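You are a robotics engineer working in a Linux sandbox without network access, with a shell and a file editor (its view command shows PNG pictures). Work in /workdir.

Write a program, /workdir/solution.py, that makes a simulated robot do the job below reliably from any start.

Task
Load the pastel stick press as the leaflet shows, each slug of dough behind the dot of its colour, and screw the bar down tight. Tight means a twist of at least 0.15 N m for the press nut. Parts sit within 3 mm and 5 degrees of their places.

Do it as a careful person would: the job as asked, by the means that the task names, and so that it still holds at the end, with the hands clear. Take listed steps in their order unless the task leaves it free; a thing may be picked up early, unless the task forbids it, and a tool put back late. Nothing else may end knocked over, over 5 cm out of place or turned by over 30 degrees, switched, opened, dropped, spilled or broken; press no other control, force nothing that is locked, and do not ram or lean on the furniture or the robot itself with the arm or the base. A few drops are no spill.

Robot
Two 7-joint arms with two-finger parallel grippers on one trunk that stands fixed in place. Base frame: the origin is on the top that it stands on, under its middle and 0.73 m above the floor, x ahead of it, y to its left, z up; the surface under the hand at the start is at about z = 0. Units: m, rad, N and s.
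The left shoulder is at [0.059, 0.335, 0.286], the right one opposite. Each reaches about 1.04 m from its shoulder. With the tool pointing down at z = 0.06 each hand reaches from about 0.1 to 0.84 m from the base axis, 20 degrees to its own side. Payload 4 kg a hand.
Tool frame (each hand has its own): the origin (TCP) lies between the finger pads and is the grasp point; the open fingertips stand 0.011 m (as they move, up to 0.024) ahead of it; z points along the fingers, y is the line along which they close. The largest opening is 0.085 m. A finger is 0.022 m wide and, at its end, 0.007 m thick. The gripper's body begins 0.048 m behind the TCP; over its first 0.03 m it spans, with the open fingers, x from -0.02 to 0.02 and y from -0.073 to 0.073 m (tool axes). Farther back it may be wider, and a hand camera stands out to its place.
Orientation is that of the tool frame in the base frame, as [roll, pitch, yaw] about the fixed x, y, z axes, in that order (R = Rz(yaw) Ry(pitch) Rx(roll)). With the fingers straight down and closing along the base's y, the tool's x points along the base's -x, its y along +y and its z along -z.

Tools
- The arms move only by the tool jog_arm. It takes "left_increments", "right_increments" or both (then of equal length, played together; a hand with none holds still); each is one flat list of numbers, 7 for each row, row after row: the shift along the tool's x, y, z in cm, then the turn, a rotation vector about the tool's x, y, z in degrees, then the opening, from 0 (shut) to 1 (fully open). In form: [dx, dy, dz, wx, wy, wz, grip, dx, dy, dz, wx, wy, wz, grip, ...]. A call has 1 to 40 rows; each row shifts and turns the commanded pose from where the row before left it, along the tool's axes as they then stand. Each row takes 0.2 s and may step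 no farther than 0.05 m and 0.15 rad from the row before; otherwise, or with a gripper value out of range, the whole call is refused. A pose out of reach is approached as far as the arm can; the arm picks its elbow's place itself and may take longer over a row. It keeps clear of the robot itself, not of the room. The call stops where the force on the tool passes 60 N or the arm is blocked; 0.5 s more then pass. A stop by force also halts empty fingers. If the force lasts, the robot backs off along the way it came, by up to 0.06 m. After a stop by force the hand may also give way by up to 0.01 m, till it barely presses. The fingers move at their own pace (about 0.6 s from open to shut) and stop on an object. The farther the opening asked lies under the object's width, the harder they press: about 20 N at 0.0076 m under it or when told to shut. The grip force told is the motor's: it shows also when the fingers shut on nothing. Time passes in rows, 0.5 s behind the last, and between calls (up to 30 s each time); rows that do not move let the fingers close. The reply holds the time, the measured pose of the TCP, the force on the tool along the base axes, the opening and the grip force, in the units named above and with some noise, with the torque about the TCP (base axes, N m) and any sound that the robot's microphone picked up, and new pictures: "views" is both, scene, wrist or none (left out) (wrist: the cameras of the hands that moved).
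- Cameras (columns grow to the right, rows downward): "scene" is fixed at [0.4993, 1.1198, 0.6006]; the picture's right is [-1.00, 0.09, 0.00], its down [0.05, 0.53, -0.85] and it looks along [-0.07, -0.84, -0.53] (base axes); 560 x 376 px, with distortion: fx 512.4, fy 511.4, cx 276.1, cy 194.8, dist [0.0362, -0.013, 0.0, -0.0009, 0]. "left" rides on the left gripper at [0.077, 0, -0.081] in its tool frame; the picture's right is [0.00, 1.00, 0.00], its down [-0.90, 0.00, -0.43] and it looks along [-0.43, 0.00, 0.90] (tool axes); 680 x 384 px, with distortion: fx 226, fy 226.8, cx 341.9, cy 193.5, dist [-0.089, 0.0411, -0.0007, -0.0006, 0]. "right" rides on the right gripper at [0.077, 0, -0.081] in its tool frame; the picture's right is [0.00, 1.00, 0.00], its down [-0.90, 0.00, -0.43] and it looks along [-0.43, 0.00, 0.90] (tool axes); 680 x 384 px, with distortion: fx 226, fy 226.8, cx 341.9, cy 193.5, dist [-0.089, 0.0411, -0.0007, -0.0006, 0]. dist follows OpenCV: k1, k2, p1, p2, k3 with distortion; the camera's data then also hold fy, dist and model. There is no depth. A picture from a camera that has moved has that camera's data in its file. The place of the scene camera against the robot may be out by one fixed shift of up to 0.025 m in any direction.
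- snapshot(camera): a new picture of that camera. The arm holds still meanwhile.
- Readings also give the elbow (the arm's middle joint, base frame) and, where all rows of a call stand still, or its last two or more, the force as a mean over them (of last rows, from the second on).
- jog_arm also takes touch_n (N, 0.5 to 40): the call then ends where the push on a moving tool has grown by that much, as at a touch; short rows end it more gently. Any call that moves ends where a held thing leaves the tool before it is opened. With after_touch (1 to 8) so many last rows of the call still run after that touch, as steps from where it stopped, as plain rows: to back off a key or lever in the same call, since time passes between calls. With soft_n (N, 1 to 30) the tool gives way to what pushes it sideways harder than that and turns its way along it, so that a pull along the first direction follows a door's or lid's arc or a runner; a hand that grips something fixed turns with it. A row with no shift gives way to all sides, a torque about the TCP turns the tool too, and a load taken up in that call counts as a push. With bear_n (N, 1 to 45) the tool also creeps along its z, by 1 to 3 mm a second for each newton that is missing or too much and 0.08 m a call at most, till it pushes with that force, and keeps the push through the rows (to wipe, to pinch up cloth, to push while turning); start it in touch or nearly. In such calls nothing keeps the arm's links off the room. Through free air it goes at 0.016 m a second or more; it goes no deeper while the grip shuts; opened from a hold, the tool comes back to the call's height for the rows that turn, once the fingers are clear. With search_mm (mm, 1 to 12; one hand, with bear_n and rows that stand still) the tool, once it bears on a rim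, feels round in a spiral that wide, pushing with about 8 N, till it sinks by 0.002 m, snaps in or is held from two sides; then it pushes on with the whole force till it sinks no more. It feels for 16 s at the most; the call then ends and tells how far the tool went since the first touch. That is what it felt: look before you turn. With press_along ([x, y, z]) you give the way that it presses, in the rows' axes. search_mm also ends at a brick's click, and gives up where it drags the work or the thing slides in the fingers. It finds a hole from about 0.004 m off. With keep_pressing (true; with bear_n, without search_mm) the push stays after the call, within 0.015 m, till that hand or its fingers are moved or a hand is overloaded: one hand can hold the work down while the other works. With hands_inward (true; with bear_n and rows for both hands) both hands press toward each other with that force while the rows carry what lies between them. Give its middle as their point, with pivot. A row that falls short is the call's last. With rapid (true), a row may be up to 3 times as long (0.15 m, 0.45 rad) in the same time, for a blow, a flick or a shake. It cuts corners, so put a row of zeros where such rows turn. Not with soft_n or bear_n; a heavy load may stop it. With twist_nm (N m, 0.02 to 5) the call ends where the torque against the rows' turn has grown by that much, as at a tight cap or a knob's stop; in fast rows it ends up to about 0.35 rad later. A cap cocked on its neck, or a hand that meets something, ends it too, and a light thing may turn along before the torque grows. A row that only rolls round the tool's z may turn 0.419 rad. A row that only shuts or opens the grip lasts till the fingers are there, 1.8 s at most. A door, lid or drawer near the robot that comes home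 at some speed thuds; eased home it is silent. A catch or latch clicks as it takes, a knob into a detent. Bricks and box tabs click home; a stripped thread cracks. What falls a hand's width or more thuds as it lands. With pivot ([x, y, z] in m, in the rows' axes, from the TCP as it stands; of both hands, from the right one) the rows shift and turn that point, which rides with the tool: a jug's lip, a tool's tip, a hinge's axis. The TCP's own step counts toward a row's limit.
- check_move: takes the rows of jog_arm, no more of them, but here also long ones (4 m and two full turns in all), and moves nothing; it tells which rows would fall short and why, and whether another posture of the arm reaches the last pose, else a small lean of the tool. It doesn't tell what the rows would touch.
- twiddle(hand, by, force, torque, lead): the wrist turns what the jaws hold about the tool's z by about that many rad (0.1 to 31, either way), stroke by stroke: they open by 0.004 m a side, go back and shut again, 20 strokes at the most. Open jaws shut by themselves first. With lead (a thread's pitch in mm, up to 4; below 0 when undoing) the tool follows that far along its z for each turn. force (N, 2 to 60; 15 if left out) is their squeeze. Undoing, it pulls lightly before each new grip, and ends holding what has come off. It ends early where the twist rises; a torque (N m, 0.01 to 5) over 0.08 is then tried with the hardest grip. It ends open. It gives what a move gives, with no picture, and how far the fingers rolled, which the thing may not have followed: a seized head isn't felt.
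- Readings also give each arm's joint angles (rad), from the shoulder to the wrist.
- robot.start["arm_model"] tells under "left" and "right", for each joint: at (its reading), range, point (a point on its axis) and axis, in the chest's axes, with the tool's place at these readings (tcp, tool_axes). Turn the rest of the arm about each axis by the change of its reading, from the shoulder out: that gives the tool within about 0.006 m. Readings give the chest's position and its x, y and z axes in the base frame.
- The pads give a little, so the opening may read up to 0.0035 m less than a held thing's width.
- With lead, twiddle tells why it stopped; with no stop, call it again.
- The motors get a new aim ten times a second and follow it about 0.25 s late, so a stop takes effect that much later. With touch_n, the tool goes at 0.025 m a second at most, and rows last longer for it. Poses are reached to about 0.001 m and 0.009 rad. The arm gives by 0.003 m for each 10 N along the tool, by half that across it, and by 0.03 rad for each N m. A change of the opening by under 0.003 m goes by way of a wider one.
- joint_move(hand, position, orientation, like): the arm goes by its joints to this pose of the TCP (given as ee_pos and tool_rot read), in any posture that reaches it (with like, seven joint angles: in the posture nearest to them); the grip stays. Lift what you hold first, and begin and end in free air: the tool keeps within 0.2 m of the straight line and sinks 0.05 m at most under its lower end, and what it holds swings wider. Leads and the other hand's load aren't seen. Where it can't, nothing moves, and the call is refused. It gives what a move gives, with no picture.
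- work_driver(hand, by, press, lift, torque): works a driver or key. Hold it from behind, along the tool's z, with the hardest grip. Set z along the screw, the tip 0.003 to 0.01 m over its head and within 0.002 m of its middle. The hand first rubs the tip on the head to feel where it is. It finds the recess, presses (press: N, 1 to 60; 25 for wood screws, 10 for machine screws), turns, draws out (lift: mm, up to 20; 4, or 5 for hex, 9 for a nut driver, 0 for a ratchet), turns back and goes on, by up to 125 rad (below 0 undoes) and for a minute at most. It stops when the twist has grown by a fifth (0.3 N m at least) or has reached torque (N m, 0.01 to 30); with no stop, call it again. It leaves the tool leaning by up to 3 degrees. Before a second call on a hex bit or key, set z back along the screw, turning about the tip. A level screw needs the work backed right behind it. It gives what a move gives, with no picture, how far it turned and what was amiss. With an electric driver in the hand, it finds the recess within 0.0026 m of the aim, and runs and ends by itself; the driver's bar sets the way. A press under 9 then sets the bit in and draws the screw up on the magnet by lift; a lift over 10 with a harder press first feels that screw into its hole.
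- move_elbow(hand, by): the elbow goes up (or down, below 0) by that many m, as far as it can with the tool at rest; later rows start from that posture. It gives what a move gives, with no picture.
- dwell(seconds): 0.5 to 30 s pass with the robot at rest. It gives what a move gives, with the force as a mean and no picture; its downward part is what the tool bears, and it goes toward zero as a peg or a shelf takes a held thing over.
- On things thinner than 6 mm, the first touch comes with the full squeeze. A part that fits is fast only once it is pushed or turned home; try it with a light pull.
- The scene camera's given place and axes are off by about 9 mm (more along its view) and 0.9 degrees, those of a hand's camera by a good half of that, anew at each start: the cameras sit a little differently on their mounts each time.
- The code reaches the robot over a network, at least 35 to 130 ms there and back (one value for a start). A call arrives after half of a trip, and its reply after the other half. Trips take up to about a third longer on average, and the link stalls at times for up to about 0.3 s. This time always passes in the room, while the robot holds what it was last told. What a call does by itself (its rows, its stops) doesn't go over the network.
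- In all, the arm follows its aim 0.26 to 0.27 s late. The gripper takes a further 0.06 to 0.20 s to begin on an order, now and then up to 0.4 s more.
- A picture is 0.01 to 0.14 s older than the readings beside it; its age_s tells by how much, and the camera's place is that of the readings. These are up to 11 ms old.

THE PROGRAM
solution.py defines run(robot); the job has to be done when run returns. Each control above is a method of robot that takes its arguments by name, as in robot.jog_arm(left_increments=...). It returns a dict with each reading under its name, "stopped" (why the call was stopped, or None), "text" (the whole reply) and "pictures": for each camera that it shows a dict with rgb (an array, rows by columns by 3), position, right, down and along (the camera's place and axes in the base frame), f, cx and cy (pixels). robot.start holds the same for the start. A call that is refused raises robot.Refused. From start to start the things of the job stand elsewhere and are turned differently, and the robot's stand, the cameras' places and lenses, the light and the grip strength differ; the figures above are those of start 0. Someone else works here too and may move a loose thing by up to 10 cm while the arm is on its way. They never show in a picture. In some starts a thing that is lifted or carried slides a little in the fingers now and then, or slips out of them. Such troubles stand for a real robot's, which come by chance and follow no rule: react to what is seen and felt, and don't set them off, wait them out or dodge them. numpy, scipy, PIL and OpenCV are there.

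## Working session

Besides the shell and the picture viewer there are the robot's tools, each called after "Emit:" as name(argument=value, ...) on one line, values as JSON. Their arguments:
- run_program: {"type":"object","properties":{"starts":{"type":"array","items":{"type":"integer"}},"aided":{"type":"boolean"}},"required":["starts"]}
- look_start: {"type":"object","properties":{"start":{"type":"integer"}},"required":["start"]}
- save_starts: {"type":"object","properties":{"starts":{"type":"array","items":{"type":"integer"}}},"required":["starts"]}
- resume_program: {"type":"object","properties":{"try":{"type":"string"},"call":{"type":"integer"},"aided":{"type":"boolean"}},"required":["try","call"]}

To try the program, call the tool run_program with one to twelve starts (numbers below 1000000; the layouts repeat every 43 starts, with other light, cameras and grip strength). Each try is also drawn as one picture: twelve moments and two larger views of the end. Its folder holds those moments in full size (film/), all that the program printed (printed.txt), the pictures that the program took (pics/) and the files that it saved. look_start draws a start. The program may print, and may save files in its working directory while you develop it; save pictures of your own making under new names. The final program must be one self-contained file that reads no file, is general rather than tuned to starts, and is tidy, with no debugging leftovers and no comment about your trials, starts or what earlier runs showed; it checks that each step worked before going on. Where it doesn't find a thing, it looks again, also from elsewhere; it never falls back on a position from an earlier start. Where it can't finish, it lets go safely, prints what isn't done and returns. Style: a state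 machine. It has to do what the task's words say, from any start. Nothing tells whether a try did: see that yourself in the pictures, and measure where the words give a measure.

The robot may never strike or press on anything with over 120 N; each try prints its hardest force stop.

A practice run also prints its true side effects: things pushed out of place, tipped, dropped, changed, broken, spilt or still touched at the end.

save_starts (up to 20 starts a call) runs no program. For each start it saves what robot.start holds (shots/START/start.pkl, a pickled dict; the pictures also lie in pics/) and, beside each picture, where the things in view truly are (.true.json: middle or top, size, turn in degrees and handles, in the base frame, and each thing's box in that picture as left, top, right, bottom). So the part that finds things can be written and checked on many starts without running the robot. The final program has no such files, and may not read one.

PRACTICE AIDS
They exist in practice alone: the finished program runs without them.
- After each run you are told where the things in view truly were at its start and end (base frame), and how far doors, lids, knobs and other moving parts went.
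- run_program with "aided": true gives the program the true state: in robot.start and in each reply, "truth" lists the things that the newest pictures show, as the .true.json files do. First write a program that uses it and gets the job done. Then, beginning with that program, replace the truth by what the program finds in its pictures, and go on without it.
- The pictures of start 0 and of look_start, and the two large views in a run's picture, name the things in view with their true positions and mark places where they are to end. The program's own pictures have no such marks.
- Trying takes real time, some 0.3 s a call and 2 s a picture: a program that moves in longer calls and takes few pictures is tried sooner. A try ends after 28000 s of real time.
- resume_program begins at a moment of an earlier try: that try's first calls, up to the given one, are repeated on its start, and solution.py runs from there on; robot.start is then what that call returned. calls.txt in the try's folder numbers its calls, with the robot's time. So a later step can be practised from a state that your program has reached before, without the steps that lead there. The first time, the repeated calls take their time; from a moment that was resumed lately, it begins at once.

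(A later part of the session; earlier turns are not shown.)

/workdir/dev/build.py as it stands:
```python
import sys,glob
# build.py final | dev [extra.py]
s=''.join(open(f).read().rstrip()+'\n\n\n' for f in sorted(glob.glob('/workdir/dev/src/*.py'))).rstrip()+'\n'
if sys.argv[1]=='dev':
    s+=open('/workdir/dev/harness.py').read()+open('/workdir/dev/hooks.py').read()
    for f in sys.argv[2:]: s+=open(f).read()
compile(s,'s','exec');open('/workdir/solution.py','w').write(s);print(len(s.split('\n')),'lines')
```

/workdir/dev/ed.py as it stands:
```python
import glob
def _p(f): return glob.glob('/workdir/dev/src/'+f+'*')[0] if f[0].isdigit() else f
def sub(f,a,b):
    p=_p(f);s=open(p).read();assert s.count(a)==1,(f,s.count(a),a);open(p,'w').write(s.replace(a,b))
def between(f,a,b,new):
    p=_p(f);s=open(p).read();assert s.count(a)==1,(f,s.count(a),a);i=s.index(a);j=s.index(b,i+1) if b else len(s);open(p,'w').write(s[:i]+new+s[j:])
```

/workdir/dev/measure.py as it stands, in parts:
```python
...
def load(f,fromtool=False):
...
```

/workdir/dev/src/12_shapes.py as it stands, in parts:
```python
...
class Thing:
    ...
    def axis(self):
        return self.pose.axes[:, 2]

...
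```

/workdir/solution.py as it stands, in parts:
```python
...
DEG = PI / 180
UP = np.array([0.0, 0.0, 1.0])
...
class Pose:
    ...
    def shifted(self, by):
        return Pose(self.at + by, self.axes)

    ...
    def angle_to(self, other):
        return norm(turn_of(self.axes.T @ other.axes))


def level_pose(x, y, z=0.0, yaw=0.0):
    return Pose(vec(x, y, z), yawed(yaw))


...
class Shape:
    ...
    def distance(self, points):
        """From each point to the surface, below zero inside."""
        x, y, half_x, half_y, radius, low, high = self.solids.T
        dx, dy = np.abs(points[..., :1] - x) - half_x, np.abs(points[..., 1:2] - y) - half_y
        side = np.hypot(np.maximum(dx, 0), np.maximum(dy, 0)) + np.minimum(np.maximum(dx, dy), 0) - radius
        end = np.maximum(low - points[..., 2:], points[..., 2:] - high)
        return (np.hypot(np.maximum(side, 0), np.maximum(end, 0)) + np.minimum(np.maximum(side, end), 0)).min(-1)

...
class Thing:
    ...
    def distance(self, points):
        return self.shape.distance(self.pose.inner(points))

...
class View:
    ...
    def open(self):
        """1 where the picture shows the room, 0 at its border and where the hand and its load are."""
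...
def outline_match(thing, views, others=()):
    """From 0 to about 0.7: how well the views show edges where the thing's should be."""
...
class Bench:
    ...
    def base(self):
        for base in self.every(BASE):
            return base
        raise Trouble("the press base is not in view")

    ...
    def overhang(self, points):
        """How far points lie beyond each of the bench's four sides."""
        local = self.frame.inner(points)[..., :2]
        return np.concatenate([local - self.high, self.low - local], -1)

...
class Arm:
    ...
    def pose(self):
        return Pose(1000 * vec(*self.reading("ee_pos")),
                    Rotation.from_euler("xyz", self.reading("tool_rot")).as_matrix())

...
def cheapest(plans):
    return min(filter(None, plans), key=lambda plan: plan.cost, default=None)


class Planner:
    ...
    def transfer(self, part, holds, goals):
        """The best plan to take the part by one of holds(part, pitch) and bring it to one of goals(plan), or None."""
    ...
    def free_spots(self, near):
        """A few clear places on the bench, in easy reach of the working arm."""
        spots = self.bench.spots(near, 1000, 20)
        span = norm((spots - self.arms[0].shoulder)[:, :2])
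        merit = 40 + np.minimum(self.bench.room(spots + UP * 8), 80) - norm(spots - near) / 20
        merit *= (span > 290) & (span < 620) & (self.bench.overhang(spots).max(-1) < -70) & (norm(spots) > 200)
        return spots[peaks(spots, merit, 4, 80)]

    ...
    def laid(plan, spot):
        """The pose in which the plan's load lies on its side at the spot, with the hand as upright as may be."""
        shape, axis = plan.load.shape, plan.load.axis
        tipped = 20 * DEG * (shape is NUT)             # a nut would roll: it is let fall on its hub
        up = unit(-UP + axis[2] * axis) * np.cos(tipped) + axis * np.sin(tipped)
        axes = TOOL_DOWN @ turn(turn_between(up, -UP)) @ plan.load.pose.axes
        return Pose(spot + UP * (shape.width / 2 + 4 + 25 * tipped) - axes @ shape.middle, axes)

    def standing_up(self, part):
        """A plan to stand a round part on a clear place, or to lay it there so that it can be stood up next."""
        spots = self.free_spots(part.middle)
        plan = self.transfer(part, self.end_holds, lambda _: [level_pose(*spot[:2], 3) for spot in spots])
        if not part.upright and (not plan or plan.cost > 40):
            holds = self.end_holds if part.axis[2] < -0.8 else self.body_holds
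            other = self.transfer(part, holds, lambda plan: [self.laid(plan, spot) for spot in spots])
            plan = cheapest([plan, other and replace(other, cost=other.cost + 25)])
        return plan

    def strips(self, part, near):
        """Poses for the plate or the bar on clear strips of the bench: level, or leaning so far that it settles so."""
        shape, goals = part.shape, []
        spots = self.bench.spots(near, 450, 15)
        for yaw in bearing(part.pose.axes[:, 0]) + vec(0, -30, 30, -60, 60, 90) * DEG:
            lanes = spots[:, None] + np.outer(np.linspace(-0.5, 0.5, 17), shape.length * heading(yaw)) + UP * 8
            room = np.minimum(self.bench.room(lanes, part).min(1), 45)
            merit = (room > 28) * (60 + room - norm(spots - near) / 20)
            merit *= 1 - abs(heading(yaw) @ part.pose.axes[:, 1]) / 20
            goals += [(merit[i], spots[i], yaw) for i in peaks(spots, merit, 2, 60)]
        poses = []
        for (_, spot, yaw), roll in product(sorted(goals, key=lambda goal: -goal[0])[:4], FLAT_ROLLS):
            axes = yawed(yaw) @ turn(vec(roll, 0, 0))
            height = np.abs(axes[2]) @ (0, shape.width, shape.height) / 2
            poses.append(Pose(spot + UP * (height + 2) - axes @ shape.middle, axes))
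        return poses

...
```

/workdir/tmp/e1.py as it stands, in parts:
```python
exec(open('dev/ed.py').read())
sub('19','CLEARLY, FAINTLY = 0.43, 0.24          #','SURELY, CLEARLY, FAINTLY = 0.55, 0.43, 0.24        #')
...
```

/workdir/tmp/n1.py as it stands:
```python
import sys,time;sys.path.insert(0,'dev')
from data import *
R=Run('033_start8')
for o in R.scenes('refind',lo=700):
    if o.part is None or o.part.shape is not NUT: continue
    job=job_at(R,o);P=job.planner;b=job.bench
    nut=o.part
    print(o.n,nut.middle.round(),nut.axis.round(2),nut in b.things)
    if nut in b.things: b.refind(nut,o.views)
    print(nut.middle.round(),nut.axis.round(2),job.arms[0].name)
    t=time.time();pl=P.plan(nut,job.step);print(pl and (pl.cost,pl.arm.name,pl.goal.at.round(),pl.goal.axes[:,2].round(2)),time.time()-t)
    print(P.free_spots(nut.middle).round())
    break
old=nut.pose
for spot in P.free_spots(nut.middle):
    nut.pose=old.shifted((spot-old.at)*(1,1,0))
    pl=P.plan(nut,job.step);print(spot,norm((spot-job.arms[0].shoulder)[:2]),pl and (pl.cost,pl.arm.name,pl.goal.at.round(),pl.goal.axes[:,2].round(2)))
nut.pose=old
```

```bash
cd /workdir && grep -n "def upright" -A4 dev/src/12_shapes.py && cat > tmp/e.py <<'E'
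exec(open('dev/ed.py').read())
between('25','    def standing_up(self, part):','    def strips(self','''    def laying(self, part, spots):
        """A plan to lay a round part on one of the spots so that it can be stood up next."""
        holds = self.end_holds if part.axis[2] < -0.8 else self.body_holds
        plan = self.transfer(part, holds, lambda plan: [self.laid(plan, spot) for spot in spots])
        return plan and replace(plan, cost=plan.cost + 25)

    def standing_up(self, part):
        """A plan to stand a round part on a clear place, or to bring it a step nearer to that."""
        spots = self.free_spots(part.middle)
        plan = self.transfer(part, self.end_holds, lambda _: [level_pose(*spot[:2], 3) for spot in spots])
        if not part.upright and (not plan or plan.cost > 40):
            plan = cheapest([plan, self.laying(part, spots)])
        if part.axis[2] < -0.8 and not self.handy(plan):       # upside down, with no room there to turn it over
            goals = [part.pose.shifted(spot + UP * (part.shape.height + 3) - part.pose.at) for spot in spots]
            goals = [goal for goal in goals if self.handy(self.laying(Thing(part.shape, goal), spots))] or goals
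            plan = self.transfer(part, self.end_holds, lambda _: goals) or plan
        return plan

    def handy(self, plan):
        """Whether there is a plan, and one for the working arm."""
        return plan is not None and plan.arm is self.arms[0]

''')
E
python3 tmp/e.py; python3 dev/build.py dev >/dev/null; python3 tmp/n1.py; python3 dev/build.py final; awk 'length>120' solution.py
```

```text
118:    def upright(self):
119-        return self.axis[2] > np.cos(10 * DEG)
120-
121-    @property
122-    def balls(self):
723 [292. 478.   7.] [0. 0. 1.] True
[292. 477.   7.] [ 0.  0. -1.] left
(np.float64(53.800029432249474), 'left', array([412., 617.,  17.]), array([ 0., -0., -1.])) 5.3083109855651855
[[352. 557.   0.]
 [272. 577.   0.]
 [332. 637.   0.]
 [412. 617.   0.]]
[352.43 556.64   0.  ] 369.91899993281106 (np.float64(52.435459063449926), 'left', array([412., 637.,  17.]), array([ 0., -0., -1.]))
[272.43 576.64   0.  ] 325.4416297282766 (np.float64(52.385805298433056), 'left', array([372., 577.,  17.]), array([ 0., -0., -1.]))
[332.43 636.64   0.  ] 410.1093173655987 (np.float64(81.26531561923166), 'left', array([326., 537.,  25.]), array([-0.66, -0.66,  0.34]))
[412.43 616.64   0.  ] 454.221822836785 (np.float64(82.26624747930957), 'left', array([326., 557.,  25.]), array([-0.47, -0.81,  0.34]))
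2235 lines
        points = points[(points[:, 2] < 50) & (self.overhang(points).max(-1) < -60) | (self.base.distance(points) < 130)]
        if outline_match(load, views) < 0.45 - 0.03 * self.tries[self.step] or load.pose.angle_to(arm.load.pose) > 3 * DEG:
```

```bash
cd /workdir && cat > tmp/e.py <<'E'
exec(open('dev/ed.py').read())
sub('19','''        points = points[(points[:, 2] < 50) & (self.overhang(points).max(-1) < -60) | (self.base.distance(points) < 130)]
''','''        on_bench = (points[:, 2] < 50) & (self.overhang(points).max(-1) < -60)
        points = points[on_bench | (self.base.distance(points) < 130)]
''')
sub('30','''        if outline_match(load, views) < 0.45 - 0.03 * self.tries[self.step] or load.pose.angle_to(arm.load.pose) > 3 * DEG:
            return False
        arm.load = load
        return True
''','''        shows = outline_match(load, views) > 0.45 - 0.03 * self.tries[self.step]
        if shows and load.pose.angle_to(arm.load.pose) < 3 * DEG:
            arm.load = load
        return arm.load is load
''')
E
python3 tmp/e.py; python3 dev/build.py final; awk 'length>120' solution.py; python3 dev/build.py dev tmp/drop3.py
```

```text
2236 lines
2353 lines
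```

Emit:
run_program(starts=[1,6,8,13,15,16,18,20], aided=true)

```text
start 1: the program ran to its end; ended at 355 s after 93 calls; force stops 0; side effects: none; picture: runs/034_start1/film.png
truly, at the start (base frame, m): press base middle [0.315, 0.406, 0.067], turned -48.0 degrees; mould tube middle [0.681, 0.356, 0.03], turned 138.0 degrees; pastel dough slug middle [0.583, 0.486, 0.024], turned -139.0 degrees; rammer middle [0.239, 0.19, 0.022], turned -133.0 degrees; mould tube middle [0.719, 0.383, 0.03], turned -69.0 degrees; pastel dough slug middle [0.493, 0.47, 0.024], turned -139.0 degrees; rammer middle [0.395, 0.097, 0.022], turned -162.0 degrees; mould tube middle [0.437, 0.66, 0.03], turned 152.0 degrees; pastel dough slug middle [0.533, 0.504, 0.024], turned -139.0 degrees; rammer middle [0.175, 0.168, 0.022], turned 45.0 degrees; mould tube middle [0.633, 0.292, 0.03], turned 153.0 degrees; pastel dough slug middle [0.572, 0.538, 0.024], turned -139.0 degrees; rammer middle [0.34, 0.239, 0.022], turned 87.0 degrees; mould tube middle [0.452, 0.412, 0.03], turned 116.0 degrees; pastel dough slug middle [0.543, 0.452, 0.024], turned -139.0 degrees; rammer middle [0.187, 0.389, 0.022], turned 14.0 degrees
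truly, at the end (base frame, m): press base middle [0.315, 0.406, 0.067], turned -48.0 degrees; mould tube middle [0.681, 0.356, 0.03], turned 138.0 degrees; pastel dough slug middle [0.583, 0.486, 0.024], turned -139.0 degrees; rammer middle [0.239, 0.19, 0.022], turned -133.0 degrees; mould tube middle [0.719, 0.383, 0.03], turned -69.0 degrees; pastel dough slug middle [0.493, 0.47, 0.024], turned -139.0 degrees; rammer middle [0.395, 0.097, 0.022], turned -162.0 degrees; mould tube middle [0.437, 0.66, 0.03], turned 152.0 degrees; pastel dough slug middle [0.533, 0.504, 0.024], turned -139.0 degrees; rammer middle [0.175, 0.168, 0.022], turned 45.0 degrees; mould tube middle [0.633, 0.292, 0.03], turned 153.0 degrees; pastel dough slug middle [0.572, 0.538, 0.024], turned -139.0 degrees; rammer middle [0.34, 0.239, 0.022], turned 87.0 degrees; mould tube middle [0.452, 0.412, 0.03], turned 116.0 degrees; pastel dough slug middle [0.543, 0.452, 0.024], turned -139.0 degrees; rammer middle [0.187, 0.389, 0.022], turned 14.0 degrees
insert: the guide plate has left the fingers
Not done: tightening the nuts

start 6: the program ran to its end; ended at 757 s after 264 calls; force stops 0; side effects: none; picture: runs/034_start6/film.png
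truly, at the start (base frame, m): press base middle [0.539, -0.458, 0.067], turned 137.0 degrees; mould tube middle [0.716, -0.369, 0.03], turned -79.0 degrees; pastel dough slug middle [0.718, -0.652, 0.024], turned 131.0 degrees; rammer middle [0.644, -0.358, 0.022], turned 22.0 degrees; mould tube middle [0.735, -0.416, 0.03], turned 169.0 degrees; pastel dough slug middle [0.701, -0.563, 0.024], turned 131.0 degrees; rammer middle [0.48, -0.262, 0.022], turned -70.0 degrees; mould tube middle [0.551, -0.773, 0.03], turned -42.0 degrees; pastel dough slug middle [0.735, -0.602, 0.024], turned 131.0 degrees; rammer middle [0.329, -0.212, 0.022], turned 136.0 degrees; mould tube middle [0.664, -0.44, 0.03], turned 92.0 degrees; pastel dough slug middle [0.769, -0.642, 0.024], turned 131.0 degrees; rammer middle [0.523, -0.316, 0.022], turned -50.0 degrees; mould tube middle [0.611, -0.407, 0.03], turned 65.0 degrees; pastel dough slug middle [0.684, -0.613, 0.024], turned 131.0 degrees; rammer middle [0.459, -0.21, 0.022], turned 15.0 degrees
truly, at the end (base frame, m): press base middle [0.541, -0.455, 0.067], turned 135.0 degrees; mould tube middle [0.595, -0.507, 0.046], turned 116.0 degrees; pastel dough slug middle [0.718, -0.652, 0.024], turned 131.0 degrees; rammer middle [0.644, -0.358, 0.022], turned 22.0 degrees; mould tube middle [0.568, -0.481, 0.046], turned 169.0 degrees; pastel dough slug middle [0.701, -0.563, 0.024], turned 131.0 degrees; rammer middle [0.48, -0.262, 0.022], turned -70.0 degrees; mould tube middle [0.487, -0.401, 0.046], turned 35.0 degrees; pastel dough slug middle [0.735, -0.602, 0.024], turned 131.0 degrees; rammer middle [0.329, -0.212, 0.022], turned 136.0 degrees; mould tube middle [0.541, -0.454, 0.046], turned 93.0 degrees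; pastel dough slug middle [0.769, -0.642, 0.024], turned 131.0 degrees; rammer middle [0.523, -0.316, 0.022], turned -50.0 degrees; mould tube middle [0.514, -0.428, 0.046], turned 66.0 degrees; pastel dough slug middle [0.684, -0.613, 0.024], turned 131.0 degrees; rammer middle [0.459, -0.21, 0.022], turned 15.0 degrees
insert: the tube has left the fingers
insert: the guide plate has left the fingers
pick: the fingers met something on the way to the guide plate
pick: the fingers met something on the way to the guide plate
pick: the fingers met something on the way to the guide plate
pick: the fingers met something on the way to the guide plate
pick: the fingers met something on the way to the guide plate
pick: the fingers met something on the way to the guide plate
pick: the fingers met something on the way to the guide plate
pick: the fingers met something on the way to the guide plate
Not done: guide plate, red slug, yellow slug, green slug, blue slug, purple slug, rammer 1, rammer 2, rammer 3, rammer 4, rammer 5, bar, nut 1, nut 2, tightening the nuts

start 8: the program ran to its end; ended at 2334 s after 780 calls; force stops 0; side effects: none; picture: runs/034_start8/film.png
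truly, at the start (base frame, m): press base middle [0.428, 0.442, 0.067], turned -135.0 degrees; mould tube middle [0.685, 0.583, 0.034], turned -135.0 degrees; pastel dough slug middle [0.636, 0.616, 0.024], turned -138.0 degrees; rammer middle [0.276, 0.405, 0.022], turned -26.0 degrees; mould tube middle [0.354, 0.657, 0.03], turned -86.0 degrees; pastel dough slug middle [0.548, 0.597, 0.024], turned -138.0 degrees; rammer middle [0.319, 0.082, 0.022], turned -126.0 degrees; mould tube middle [0.722, 0.606, 0.03], turned -150.0 degrees; pastel dough slug middle [0.586, 0.632, 0.024], turned -138.0 degrees; rammer middle [0.22, 0.446, 0.022], turned -69.0 degrees; mould tube middle [0.712, 0.421, 0.03], turned 122.0 degrees; pastel dough slug middle [0.625, 0.667, 0.024], turned -138.0 degrees; rammer middle [0.342, 0.155, 0.022], turned -131.0 degrees; mould tube middle [0.51, 0.687, 0.03], turned -164.0 degrees; pastel dough slug middle [0.598, 0.581, 0.024], turned -138.0 degrees; rammer middle [0.255, 0.133, 0.022], turned 94.0 degrees
truly, at the end (base frame, m): press base middle [0.428, 0.442, 0.067], turned -135.0 degrees; mould tube middle [0.401, 0.415, 0.046], turned -133.0 degrees; pastel dough slug middle [0.482, 0.496, 0.042], turned -140.0 degrees; rammer middle [0.4, 0.415, 0.084], turned 151.0 degrees; mould tube middle [0.428, 0.442, 0.046], turned -85.0 degrees; pastel dough slug middle [0.455, 0.468, 0.042], turned -3.0 degrees; rammer middle [0.482, 0.496, 0.084], turned -126.0 degrees; mould tube middle [0.374, 0.388, 0.046], turned 106.0 degrees; pastel dough slug middle [0.428, 0.442, 0.042], turned -141.0 degrees; rammer middle [0.428, 0.442, 0.084], turned -54.0 degrees; mould tube middle [0.455, 0.469, 0.046], turned 119.0 degrees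; pastel dough slug middle [0.401, 0.415, 0.042], turned -140.0 degrees; rammer middle [0.454, 0.469, 0.084], turned -131.0 degrees; mould tube middle [0.482, 0.496, 0.046], turned -44.0 degrees; pastel dough slug middle [0.374, 0.388, 0.042], turned -140.0 degrees; rammer middle [0.375, 0.388, 0.084], turned -59.0 degrees
insert: the guide plate has left the fingers
insert: the red slug has left the fingers
insert: the rammer has left the fingers
insert: the rammer has left the fingers
insert: the rammer has left the fingers
locate: the rammer needs another approach
locate: the rammer needs another approach
insert: the rammer has left the fingers
insert: the bar has left the fingers
insert: the nut has left the fingers
insert: the nut has left the fingers
Not done: tightening the nuts

start 13: the program ran to its end; ended at 1790 s after 611 calls; force stops 0; side effects: none; picture: runs/034_start13/film.png
truly, at the start (base frame, m): press base middle [0.496, 0.426, 0.067], turned -137.0 degrees; mould tube middle [0.519, 0.65, 0.03], turned -20.0 degrees; pastel dough slug middle [0.678, 0.605, 0.024], turned -145.0 degrees; rammer middle [0.274, 0.181, 0.022], turned -178.0 degrees; mould tube middle [0.825, 0.484, 0.03], turned -3.0 degrees; pastel dough slug middle [0.588, 0.597, 0.024], turned -145.0 degrees; rammer middle [0.508, 0.183, 0.022], turned -139.0 degrees; mould tube middle [0.74, 0.407, 0.03], turned 113.0 degrees; pastel dough slug middle [0.631, 0.627, 0.024], turned -145.0 degrees; rammer middle [0.304, 0.306, 0.022], turned -173.0 degrees; mould tube middle [0.458, 0.533, 0.03], turned -56.0 degrees; pastel dough slug middle [0.673, 0.657, 0.024], turned -145.0 degrees; rammer middle [0.461, 0.089, 0.022], turned 166.0 degrees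; mould tube middle [0.597, 0.721, 0.03], turned -36.0 degrees; pastel dough slug middle [0.636, 0.575, 0.024], turned -145.0 degrees; rammer middle [0.3, 0.133, 0.022], turned 41.0 degrees
truly, at the end (base frame, m): press base middle [0.496, 0.426, 0.067], turned -137.0 degrees; mould tube middle [0.524, 0.452, 0.046], turned -24.0 degrees; pastel dough slug middle [0.55, 0.479, 0.042], turned -161.0 degrees; rammer middle [0.469, 0.4, 0.084], turned 179.0 degrees; mould tube middle [0.44, 0.374, 0.046], turned -112.0 degrees; pastel dough slug middle [0.524, 0.452, 0.042], turned -165.0 degrees; rammer middle [0.525, 0.453, 0.084], turned -137.0 degrees; mould tube middle [0.468, 0.4, 0.046], turned -72.0 degrees; pastel dough slug middle [0.496, 0.427, 0.042], turned 80.0 degrees; rammer middle [0.44, 0.374, 0.084], turned -129.0 degrees; mould tube middle [0.551, 0.478, 0.046], turned -59.0 degrees; pastel dough slug middle [0.468, 0.4, 0.042], turned -151.0 degrees; rammer middle [0.496, 0.426, 0.084], turned -16.0 degrees; mould tube middle [0.495, 0.426, 0.046], turned -36.0 degrees; pastel dough slug middle [0.441, 0.374, 0.042], turned -159.0 degrees; rammer middle [0.551, 0.478, 0.084], turned 174.0 degrees
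insert: the tube meets the press too early
insert: the guide plate has left the fingers
insert: the yellow slug has left the fingers
insert: the blue slug has left the fingers
insert: the purple slug has left the fingers
insert: the rammer has left the fingers
insert: the nut has left the fingers
insert: the nut has left the fingers
Not done: tightening the nuts

start 15: the program ran to its end; ended at 1394 s after 349 calls; force stops 0; side effects: none; picture: runs/034_start15/film.png
truly, at the start (base frame, m): press base middle [0.539, -0.464, 0.067], turned 137.0 degrees; mould tube middle [0.873, -0.489, 0.03], turned -47.0 degrees; pastel dough slug middle [0.722, -0.659, 0.024], turned 133.0 degrees; rammer middle [0.224, -0.246, 0.022], turned -66.0 degrees; mould tube middle [0.493, -0.733, 0.03], turned -5.0 degrees; pastel dough slug middle [0.703, -0.571, 0.024], turned 133.0 degrees; rammer middle [0.289, -0.196, 0.022], turned -5.0 degrees; mould tube middle [0.553, -0.741, 0.03], turned 135.0 degrees; pastel dough slug middle [0.739, -0.609, 0.024], turned 133.0 degrees; rammer middle [0.594, -0.253, 0.022], turned -24.0 degrees; mould tube middle [0.607, -0.814, 0.03], turned 166.0 degrees; pastel dough slug middle [0.774, -0.647, 0.024], turned 133.0 degrees; rammer middle [0.547, -0.164, 0.022], turned 162.0 degrees; mould tube middle [0.645, -0.381, 0.03], turned 97.0 degrees; pastel dough slug middle [0.687, -0.621, 0.024], turned 133.0 degrees; rammer middle [0.683, -0.332, 0.022], turned -79.0 degrees
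truly, at the end (base frame, m): press base middle [0.539, -0.464, 0.067], turned 137.0 degrees; mould tube middle [0.484, -0.412, 0.046], turned 92.0 degrees; pastel dough slug middle [0.722, -0.659, 0.024], turned 133.0 degrees; rammer middle [0.224, -0.246, 0.022], turned -66.0 degrees; mould tube middle [0.539, -0.465, 0.046], turned -3.0 degrees; pastel dough slug middle [0.703, -0.571, 0.024], turned 133.0 degrees; rammer middle [0.289, -0.196, 0.022], turned -5.0 degrees; mould tube middle [0.567, -0.491, 0.046], turned 136.0 degrees; pastel dough slug middle [0.739, -0.609, 0.024], turned 133.0 degrees; rammer middle [0.594, -0.253, 0.022], turned -24.0 degrees; mould tube middle [0.511, -0.439, 0.046], turned -163.0 degrees; pastel dough slug middle [0.774, -0.647, 0.024], turned 133.0 degrees; rammer middle [0.547, -0.164, 0.022], turned 162.0 degrees; mould tube middle [0.594, -0.516, 0.046], turned -66.0 degrees; pastel dough slug middle [0.687, -0.621, 0.024], turned 133.0 degrees; rammer middle [0.683, -0.332, 0.022], turned -79.0 degrees
insert: the guide plate has left the fingers
search: no guide plate is in view and in reach
search: no guide plate is in view and in reach
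search: no guide plate is in view and in reach
search: no guide plate is in view and in reach
search: no guide plate is in view and in reach
search: no guide plate is in view and in reach
search: no guide plate is in view and in reach
search: no guide plate is in view and in reach
Not done: guide plate, red slug, yellow slug, green slug, blue slug, purple slug, rammer 1, rammer 2, rammer 3, rammer 4, rammer 5, bar, nut 1, nut 2, tightening the nuts

start 16: the program ran to its end; ended at 1795 s after 623 calls; force stops 0; side effects: none; picture: runs/034_start16/film.png
truly, at the start (base frame, m): press base middle [0.488, -0.228, 0.067], turned 40.0 degrees; mould tube middle [0.59, -0.344, 0.03], turned -14.0 degrees; pastel dough slug middle [0.58, -0.52, 0.024], turned 135.0 degrees; rammer middle [0.449, -0.137, 0.022], turned 110.0 degrees; mould tube middle [0.498, -0.655, 0.03], turned 174.0 degrees; pastel dough slug middle [0.557, -0.432, 0.024], turned 135.0 degrees; rammer middle [0.273, -0.496, 0.022], turned -84.0 degrees; mould tube middle [0.421, -0.604, 0.03], turned 43.0 degrees; pastel dough slug middle [0.594, -0.469, 0.024], turned 135.0 degrees; rammer middle [0.057, -0.1, 0.022], turned 105.0 degrees; mould tube middle [0.443, -0.645, 0.03], turned 24.0 degrees; pastel dough slug middle [0.631, -0.506, 0.024], turned 135.0 degrees; rammer middle [0.154, 0.009, 0.022], turned -32.0 degrees; mould tube middle [0.546, -0.324, 0.03], turned 60.0 degrees; pastel dough slug middle [0.543, -0.483, 0.024], turned 135.0 degrees; rammer middle [0.217, -0.119, 0.022], turned 74.0 degrees
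truly, at the end (base frame, m): press base middle [0.488, -0.228, 0.067], turned 40.0 degrees; mould tube middle [0.459, -0.252, 0.046], turned 12.0 degrees; pastel dough slug middle [0.43, -0.277, 0.042], turned 131.0 degrees; rammer middle [0.43, -0.276, 0.084], turned 105.0 degrees; mould tube middle [0.43, -0.277, 0.046], turned -11.0 degrees; pastel dough slug middle [0.46, -0.252, 0.042], turned 107.0 degrees; rammer middle [0.546, -0.178, 0.084], turned 39.0 degrees; mould tube middle [0.517, -0.203, 0.046], turned -7.0 degrees; pastel dough slug middle [0.488, -0.227, 0.042], turned -29.0 degrees; rammer middle [0.517, -0.203, 0.084], turned 31.0 degrees; mould tube middle [0.546, -0.178, 0.046], turned 19.0 degrees; pastel dough slug middle [0.516, -0.203, 0.042], turned 130.0 degrees; rammer middle [0.459, -0.252, 0.084], turned -36.0 degrees; mould tube middle [0.488, -0.228, 0.046], turned 56.0 degrees; pastel dough slug middle [0.547, -0.178, 0.042], turned 128.0 degrees; rammer middle [0.488, -0.228, 0.084], turned -66.0 degrees
insert: the guide plate has left the fingers
insert: the yellow slug has left the fingers
insert: the rammer has left the fingers
insert: the rammer has left the fingers
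insert: the bar has left the fingers
insert: the nut has left the fingers
insert: the nut has left the fingers
Not done: tightening the nuts

start 18: the program ran to its end; ended at 1832 s after 705 calls; force stops 0; side effects: none; picture: runs/034_start18/film.png
truly, at the start (base frame, m): press base middle [0.493, 0.508, 0.067], turned -130.0 degrees; mould tube middle [0.863, 0.516, 0.03], turned -37.0 degrees; pastel dough slug middle [0.686, 0.663, 0.024], turned -139.0 degrees; rammer middle [0.281, 0.262, 0.022], turned -82.0 degrees; mould tube middle [0.746, 0.493, 0.03], turned 123.0 degrees; pastel dough slug middle [0.597, 0.647, 0.024], turned -139.0 degrees; rammer middle [0.494, 0.267, 0.022], turned -23.0 degrees; mould tube middle [0.825, 0.562, 0.03], turned 179.0 degrees; pastel dough slug middle [0.636, 0.681, 0.024], turned -139.0 degrees; rammer middle [0.375, 0.557, 0.022], turned 44.0 degrees; mould tube middle [0.553, 0.702, 0.03], turned 180.0 degrees; pastel dough slug middle [0.676, 0.715, 0.024], turned -139.0 degrees; rammer middle [0.33, 0.382, 0.022], turned -128.0 degrees; mould tube middle [0.682, 0.58, 0.034], turned -135.0 degrees; pastel dough slug middle [0.646, 0.629, 0.024], turned -139.0 degrees; rammer middle [0.438, 0.162, 0.022], turned -55.0 degrees
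truly, at the end (base frame, m): press base middle [0.493, 0.508, 0.067], turned -130.0 degrees; pastel dough slug middle [0.544, 0.566, 0.042], turned -103.0 degrees; yoke plate middle [0.494, 0.509, 0.051], turned -130.0 degrees; pressure bar middle [0.494, 0.508, 0.113], turned 50.0 degrees; press nut middle [0.559, 0.576, 0.127], turned -3.0 degrees; press nut middle [0.523, 0.732, 0.007], turned 117.0 degrees; dough holder middle [0.651, 0.663, 0.006], turned -140.0 degrees; tube holder middle [0.736, 0.601, 0.007], turned -135.0 degrees
insert: the guide plate has left the fingers
insert: the blue slug has left the fingers
insert: the rammer has left the fingers
insert: the rammer has left the fingers
insert: the nut has left the fingers
insert: the nut meets the press too early
insert: the nut meets the press too early
insert: the nut meets the press too early
insert: the nut meets the press too early
insert: the nut does not go onto its place
Not done: nut 1, nut 2, tightening the nuts

start 20: the program ran to its end; ended at 752 s after 264 calls; force stops 0; side effects: none; picture: runs/034_start20/film.png
truly, at the start (base frame, m): press base middle [0.473, 0.482, 0.067], turned -136.0 degrees; mould tube middle [0.402, 0.542, 0.03], turned 58.0 degrees; pastel dough slug middle [0.67, 0.639, 0.024], turned -136.0 degrees; rammer middle [0.19, 0.293, 0.022], turned 22.0 degrees; mould tube middle [0.62, 0.351, 0.03], turned -128.0 degrees; pastel dough slug middle [0.582, 0.618, 0.024], turned -136.0 degrees; rammer middle [0.673, 0.412, 0.022], turned 133.0 degrees; mould tube middle [0.708, 0.446, 0.03], turned 142.0 degrees; pastel dough slug middle [0.619, 0.654, 0.024], turned -136.0 degrees; rammer middle [0.307, 0.396, 0.022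], turned 130.0 degrees; mould tube middle [0.436, 0.664, 0.03], turned -11.0 degrees; pastel dough slug middle [0.656, 0.69, 0.024], turned -136.0 degrees; rammer middle [0.271, 0.132, 0.022], turned -120.0 degrees; mould tube middle [0.496, 0.628, 0.03], turned -160.0 degrees; pastel dough slug middle [0.632, 0.603, 0.024], turned -136.0 degrees; rammer middle [0.461, 0.237, 0.022], turned -141.0 degrees
truly, at the end (base frame, m): press base middle [0.473, 0.482, 0.067], turned -136.0 degrees; mould tube middle [0.528, 0.535, 0.046], turned -66.0 degrees; pastel dough slug middle [0.67, 0.639, 0.024], turned -136.0 degrees; rammer middle [0.19, 0.293, 0.022], turned 22.0 degrees; mould tube middle [0.474, 0.482, 0.046], turned -128.0 degrees; pastel dough slug middle [0.582, 0.618, 0.024], turned -136.0 degrees; rammer middle [0.673, 0.412, 0.022], turned 133.0 degrees; mould tube middle [0.501, 0.508, 0.046], turned 142.0 degrees; pastel dough slug middle [0.619, 0.654, 0.024], turned -136.0 degrees; rammer middle [0.307, 0.396, 0.022], turned 130.0 degrees; mould tube middle [0.446, 0.455, 0.046], turned -22.0 degrees; pastel dough slug middle [0.656, 0.69, 0.024], turned -136.0 degrees; rammer middle [0.271, 0.132, 0.022], turned -120.0 degrees; mould tube middle [0.419, 0.43, 0.046], turned -175.0 degrees; pastel dough slug middle [0.632, 0.603, 0.024], turned -136.0 degrees; rammer middle [0.461, 0.237, 0.022], turned -141.0 degrees
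insert: the tube has left the fingers
insert: the guide plate has left the fingers
pick: the fingers met something on the way to the guide plate
pick: the fingers met something on the way to the guide plate
pick: the fingers met something on the way to the guide plate
pick: the fingers met something on the way to the guide plate
pick: the fingers met something on the way to the guide plate
pick: the fingers met something on the way to the guide plate
pick: the fingers met something on the way to the guide plate
pick: the fingers met something on the way to the guide plate
Not done: guide plate, red slug, yellow slug, green slug, blue slug, purple slug, rammer 1, rammer 2, rammer 3, rammer 4, rammer 5, bar, nut 1, nut 2, tightening the nuts
```

```bash
cd /workdir; for s in 6 20; do echo == $s; awk '/FORCED DROP guide/{f=1} f' runs/034_start$s/log.txt | grep -v "rack \[\|lens\|leaflet\|slug \[\|rammer \[\|nut \[" | head -60 | cut -c1-170; done
```

```text
== 6
   FORCED DROP guide plate 8 9 [ 425.7 -523.3  136.2]
!!! [160] insert guide plate: the guide plate has left the fingers
[160 458s r448] RECOVER guide plate
[162 461s r449] INSPECT guide plate
   refind press base True [ 539.  -458.5   67. ] 0.68 err[ 0.  -0.5  0. ]
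   seat guide plate 4 False False
[167 483s r460] SURVEY guide plate
   unexplained truth []
     press base [ 539.  -458.5   67. ] 0.68  err[ 0.  -0.5  0. ]
     bar [ 427.8 -580.7    7. ] 0.71  
     guide plate [ 419.3 -526.1    5. ] 0.66  
[182 531s r534] CHOOSE 
[182 531s r535] REVIEW guide plate
   refind press base True [ 539.  -458.4   67. ] 0.68 err[-0.  -0.4  0. ]
   seat tube 1 4 0.66 False
   seat tube 2 4 0.7 False
   seat tube 3 4 0.73 False
   seat tube 4 4 0.69 False
   seat tube 5 4 0.6 False
[186 578s r552] CHOOSE 
[186 578s r553] LOCATE guide plate
   refind guide plate True [ 419.3 -526.3    5. ] 0.66 
   refind bar True [ 427.8 -580.8    7. ] 0.71 
   plan right [ 419.3 -526.3   26.3] pitch 0 open 17.0 cost 44 STAGED
[191 594s r561] PICK guide plate
   touch True [ 0.8 -0.7  7.7] foot None F [-0.5, 0.0, 0.9]
   touch True [ 1.  -1.   7.8] foot None F [-0.3, -0.5, 0.7]
!!! [196] pick guide plate: the fingers met something on the way to the guide plate
[196 602s r565] RECOVER guide plate
[197 604s r566] CHOOSE 
[197 604s r567] LOCATE guide plate
   refind guide plate True [ 419.  -526.1    5. ] 0.66 
   refind bar True [ 427.6 -580.7    7. ] 0.71 
   plan right [ 413.6 -522.3   28.7] pitch 24 open 17.0 cost 73 STAGED
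[200 613s r572] PICK guide plate
   touch True [1.  0.3 8. ] foot None F [0.2, 0.4, 0.2]
   touch True [0.6 0.1 7.9] foot None F [-0.8, 0.5, 0.4]
!!! [205] pick guide plate: the fingers met something on the way to the guide plate
[205 623s r578] RECOVER guide plate
[206 625s r579] CHOOSE 
[206 625s r580] LOCATE guide plate
   refind guide plate True [ 419.6 -526.3    5. ] 0.66 
   refind bar True [ 428.  -580.9    7. ] 0.71 
   plan right [ 469.  -560.3   26.3] pitch 0 open 17.0 cost 74 STAGED
[211 638s r588] PICK guide plate
   touch True [ 1.1 -0.5  8.1] foot None F [0.5, 0.3, 1.5]
   touch True [ 1.  -0.5  8.1] foot None F [-0.9, -0.3, 1.3]
!!! [216] pick guide plate: the fingers met something on the way to the guide plate
[216 648s r594] RECOVER guide plate
[217 650s r594] CHOOSE 
[217 650s r595] LOCATE guide plate
   refind guide plate True [ 419.  -526.4    5. ] 0.66 
   refind bar True [ 427.7 -581.1    7. ] 0.71 
   plan right [ 413.5 -522.6   28.7] pitch 24 open 17.0 cost 91 STAGED
[220 659s r602] PICK guide plate
   touch True [1.2 0.6 7.8] foot None F [-0.1, -0.2, 0.6]
   touch True [1.  0.3 7.8] foot None F [0.0, 0.5, 0.8]
!!! [225] pick guide plate: the fingers met something on the way to the guide plate
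[225 668s r607] RECOVER guide plate
[226 671s r608] CHOOSE 
== 20
   FORCED DROP guide plate 8 9 [530.5 364.3 136.6]
!!! [160] insert guide plate: the guide plate has left the fingers
[160 444s r375] RECOVER guide plate
[162 447s r377] INSPECT guide plate
   refind press base True [473.4 482.2  67. ] 0.69 err[ 0.4  0.2 -0. ]
   seat guide plate 4 False False
[167 469s r388] SURVEY guide plate
   unexplained truth []
     press base [473.4 482.2  67. ] 0.69  err[ 0.4  0.2 -0. ]
     bar [572.2 368.2   7. ] 0.64  
     guide plate [525.2 371.3   5. ] 0.71  
[181 515s r459] CHOOSE 
[181 515s r460] REVIEW guide plate
   refind press base True [473.3 482.1  67. ] 0.69 err[ 0.3  0.1 -0. ]
   seat tube 1 4 0.7 False
   seat tube 2 4 0.73 False
   seat tube 3 4 0.7 False
   seat tube 4 4 0.62 False
   seat tube 5 4 0.59 False
[186 558s r478] CHOOSE 
[186 558s r480] LOCATE guide plate
   refind guide plate True [525.3 371.3   5. ] 0.71 
   refind bar True [572.4 368.    7. ] 0.67 
   plan left [555.8 404.4  26.3] pitch 0 open 17.0 cost 59 STAGED
[189 567s r487] PICK guide plate
   touch True [ 0.2 -0.1  8. ] foot None F [0.6, 0.1, 0.3]
   touch True [ 0.5 -0.4  8. ] foot None F [-0.3, -0.5, 0.4]
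!!! [194] pick guide plate: the fingers met something on the way to the guide plate
[194 576s r492] RECOVER guide plate
[195 579s r493] CHOOSE 
[195 579s r494] LOCATE guide plate
   refind guide plate True [525.5 371.    5. ] 0.71 
   refind bar True [572.3 367.9   7. ] 0.67 
   plan left [565.9 415.3  26.3] pitch 0 open 17.0 cost 65 STAGED
[198 592s r502] PICK guide plate
   touch True [-0.3  0.5  7.9] foot None F [-0.6, -0.2, 1.5]
   touch True [-0.1  0.1  7.9] foot None F [-0.5, 0.2, 0.3]
!!! [203] pick guide plate: the fingers met something on the way to the guide plate
[203 601s r507] RECOVER guide plate
[204 603s r508] CHOOSE 
[204 603s r509] LOCATE guide plate
   refind guide plate True [525.5 371.3   5. ] 0.71 
   refind bar True [572.2 368.3   7. ] 0.67 
   plan left [566.  415.5  26.3] pitch 0 open 17.0 cost 84 STAGED
[209 617s r520] PICK guide plate
   touch True [0.9 0.4 7.7] foot None F [-1.7, 0.0, 0.7]
   touch True [1.  0.4 7.7] foot None F [0.7, 0.8, 0.1]
!!! [214] pick guide plate: the fingers met something on the way to the guide plate
[214 626s r524] RECOVER guide plate
[215 628s r525] CHOOSE 
[215 628s r527] LOCATE guide plate
   refind guide plate True [525.3 371.3   5. ] 0.71 
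   refind bar True [572.2 368.2   7. ] 0.68 
   plan left [565.9 415.5  26.3] pitch 0 open 17.0 cost 90 STAGED
[218 641s r535] PICK guide plate
   touch True [-0.3  0.8  7.9] foot None F [-0.7, 0.3, 1.1]
   touch True [-0.1  0.5  7.9] foot None F [0.3, -0.1, 0.7]
!!! [223] pick guide plate: the fingers met something on the way to the guide plate
[223 650s r539] RECOVER guide plate
[224 652s r540] CHOOSE 
```

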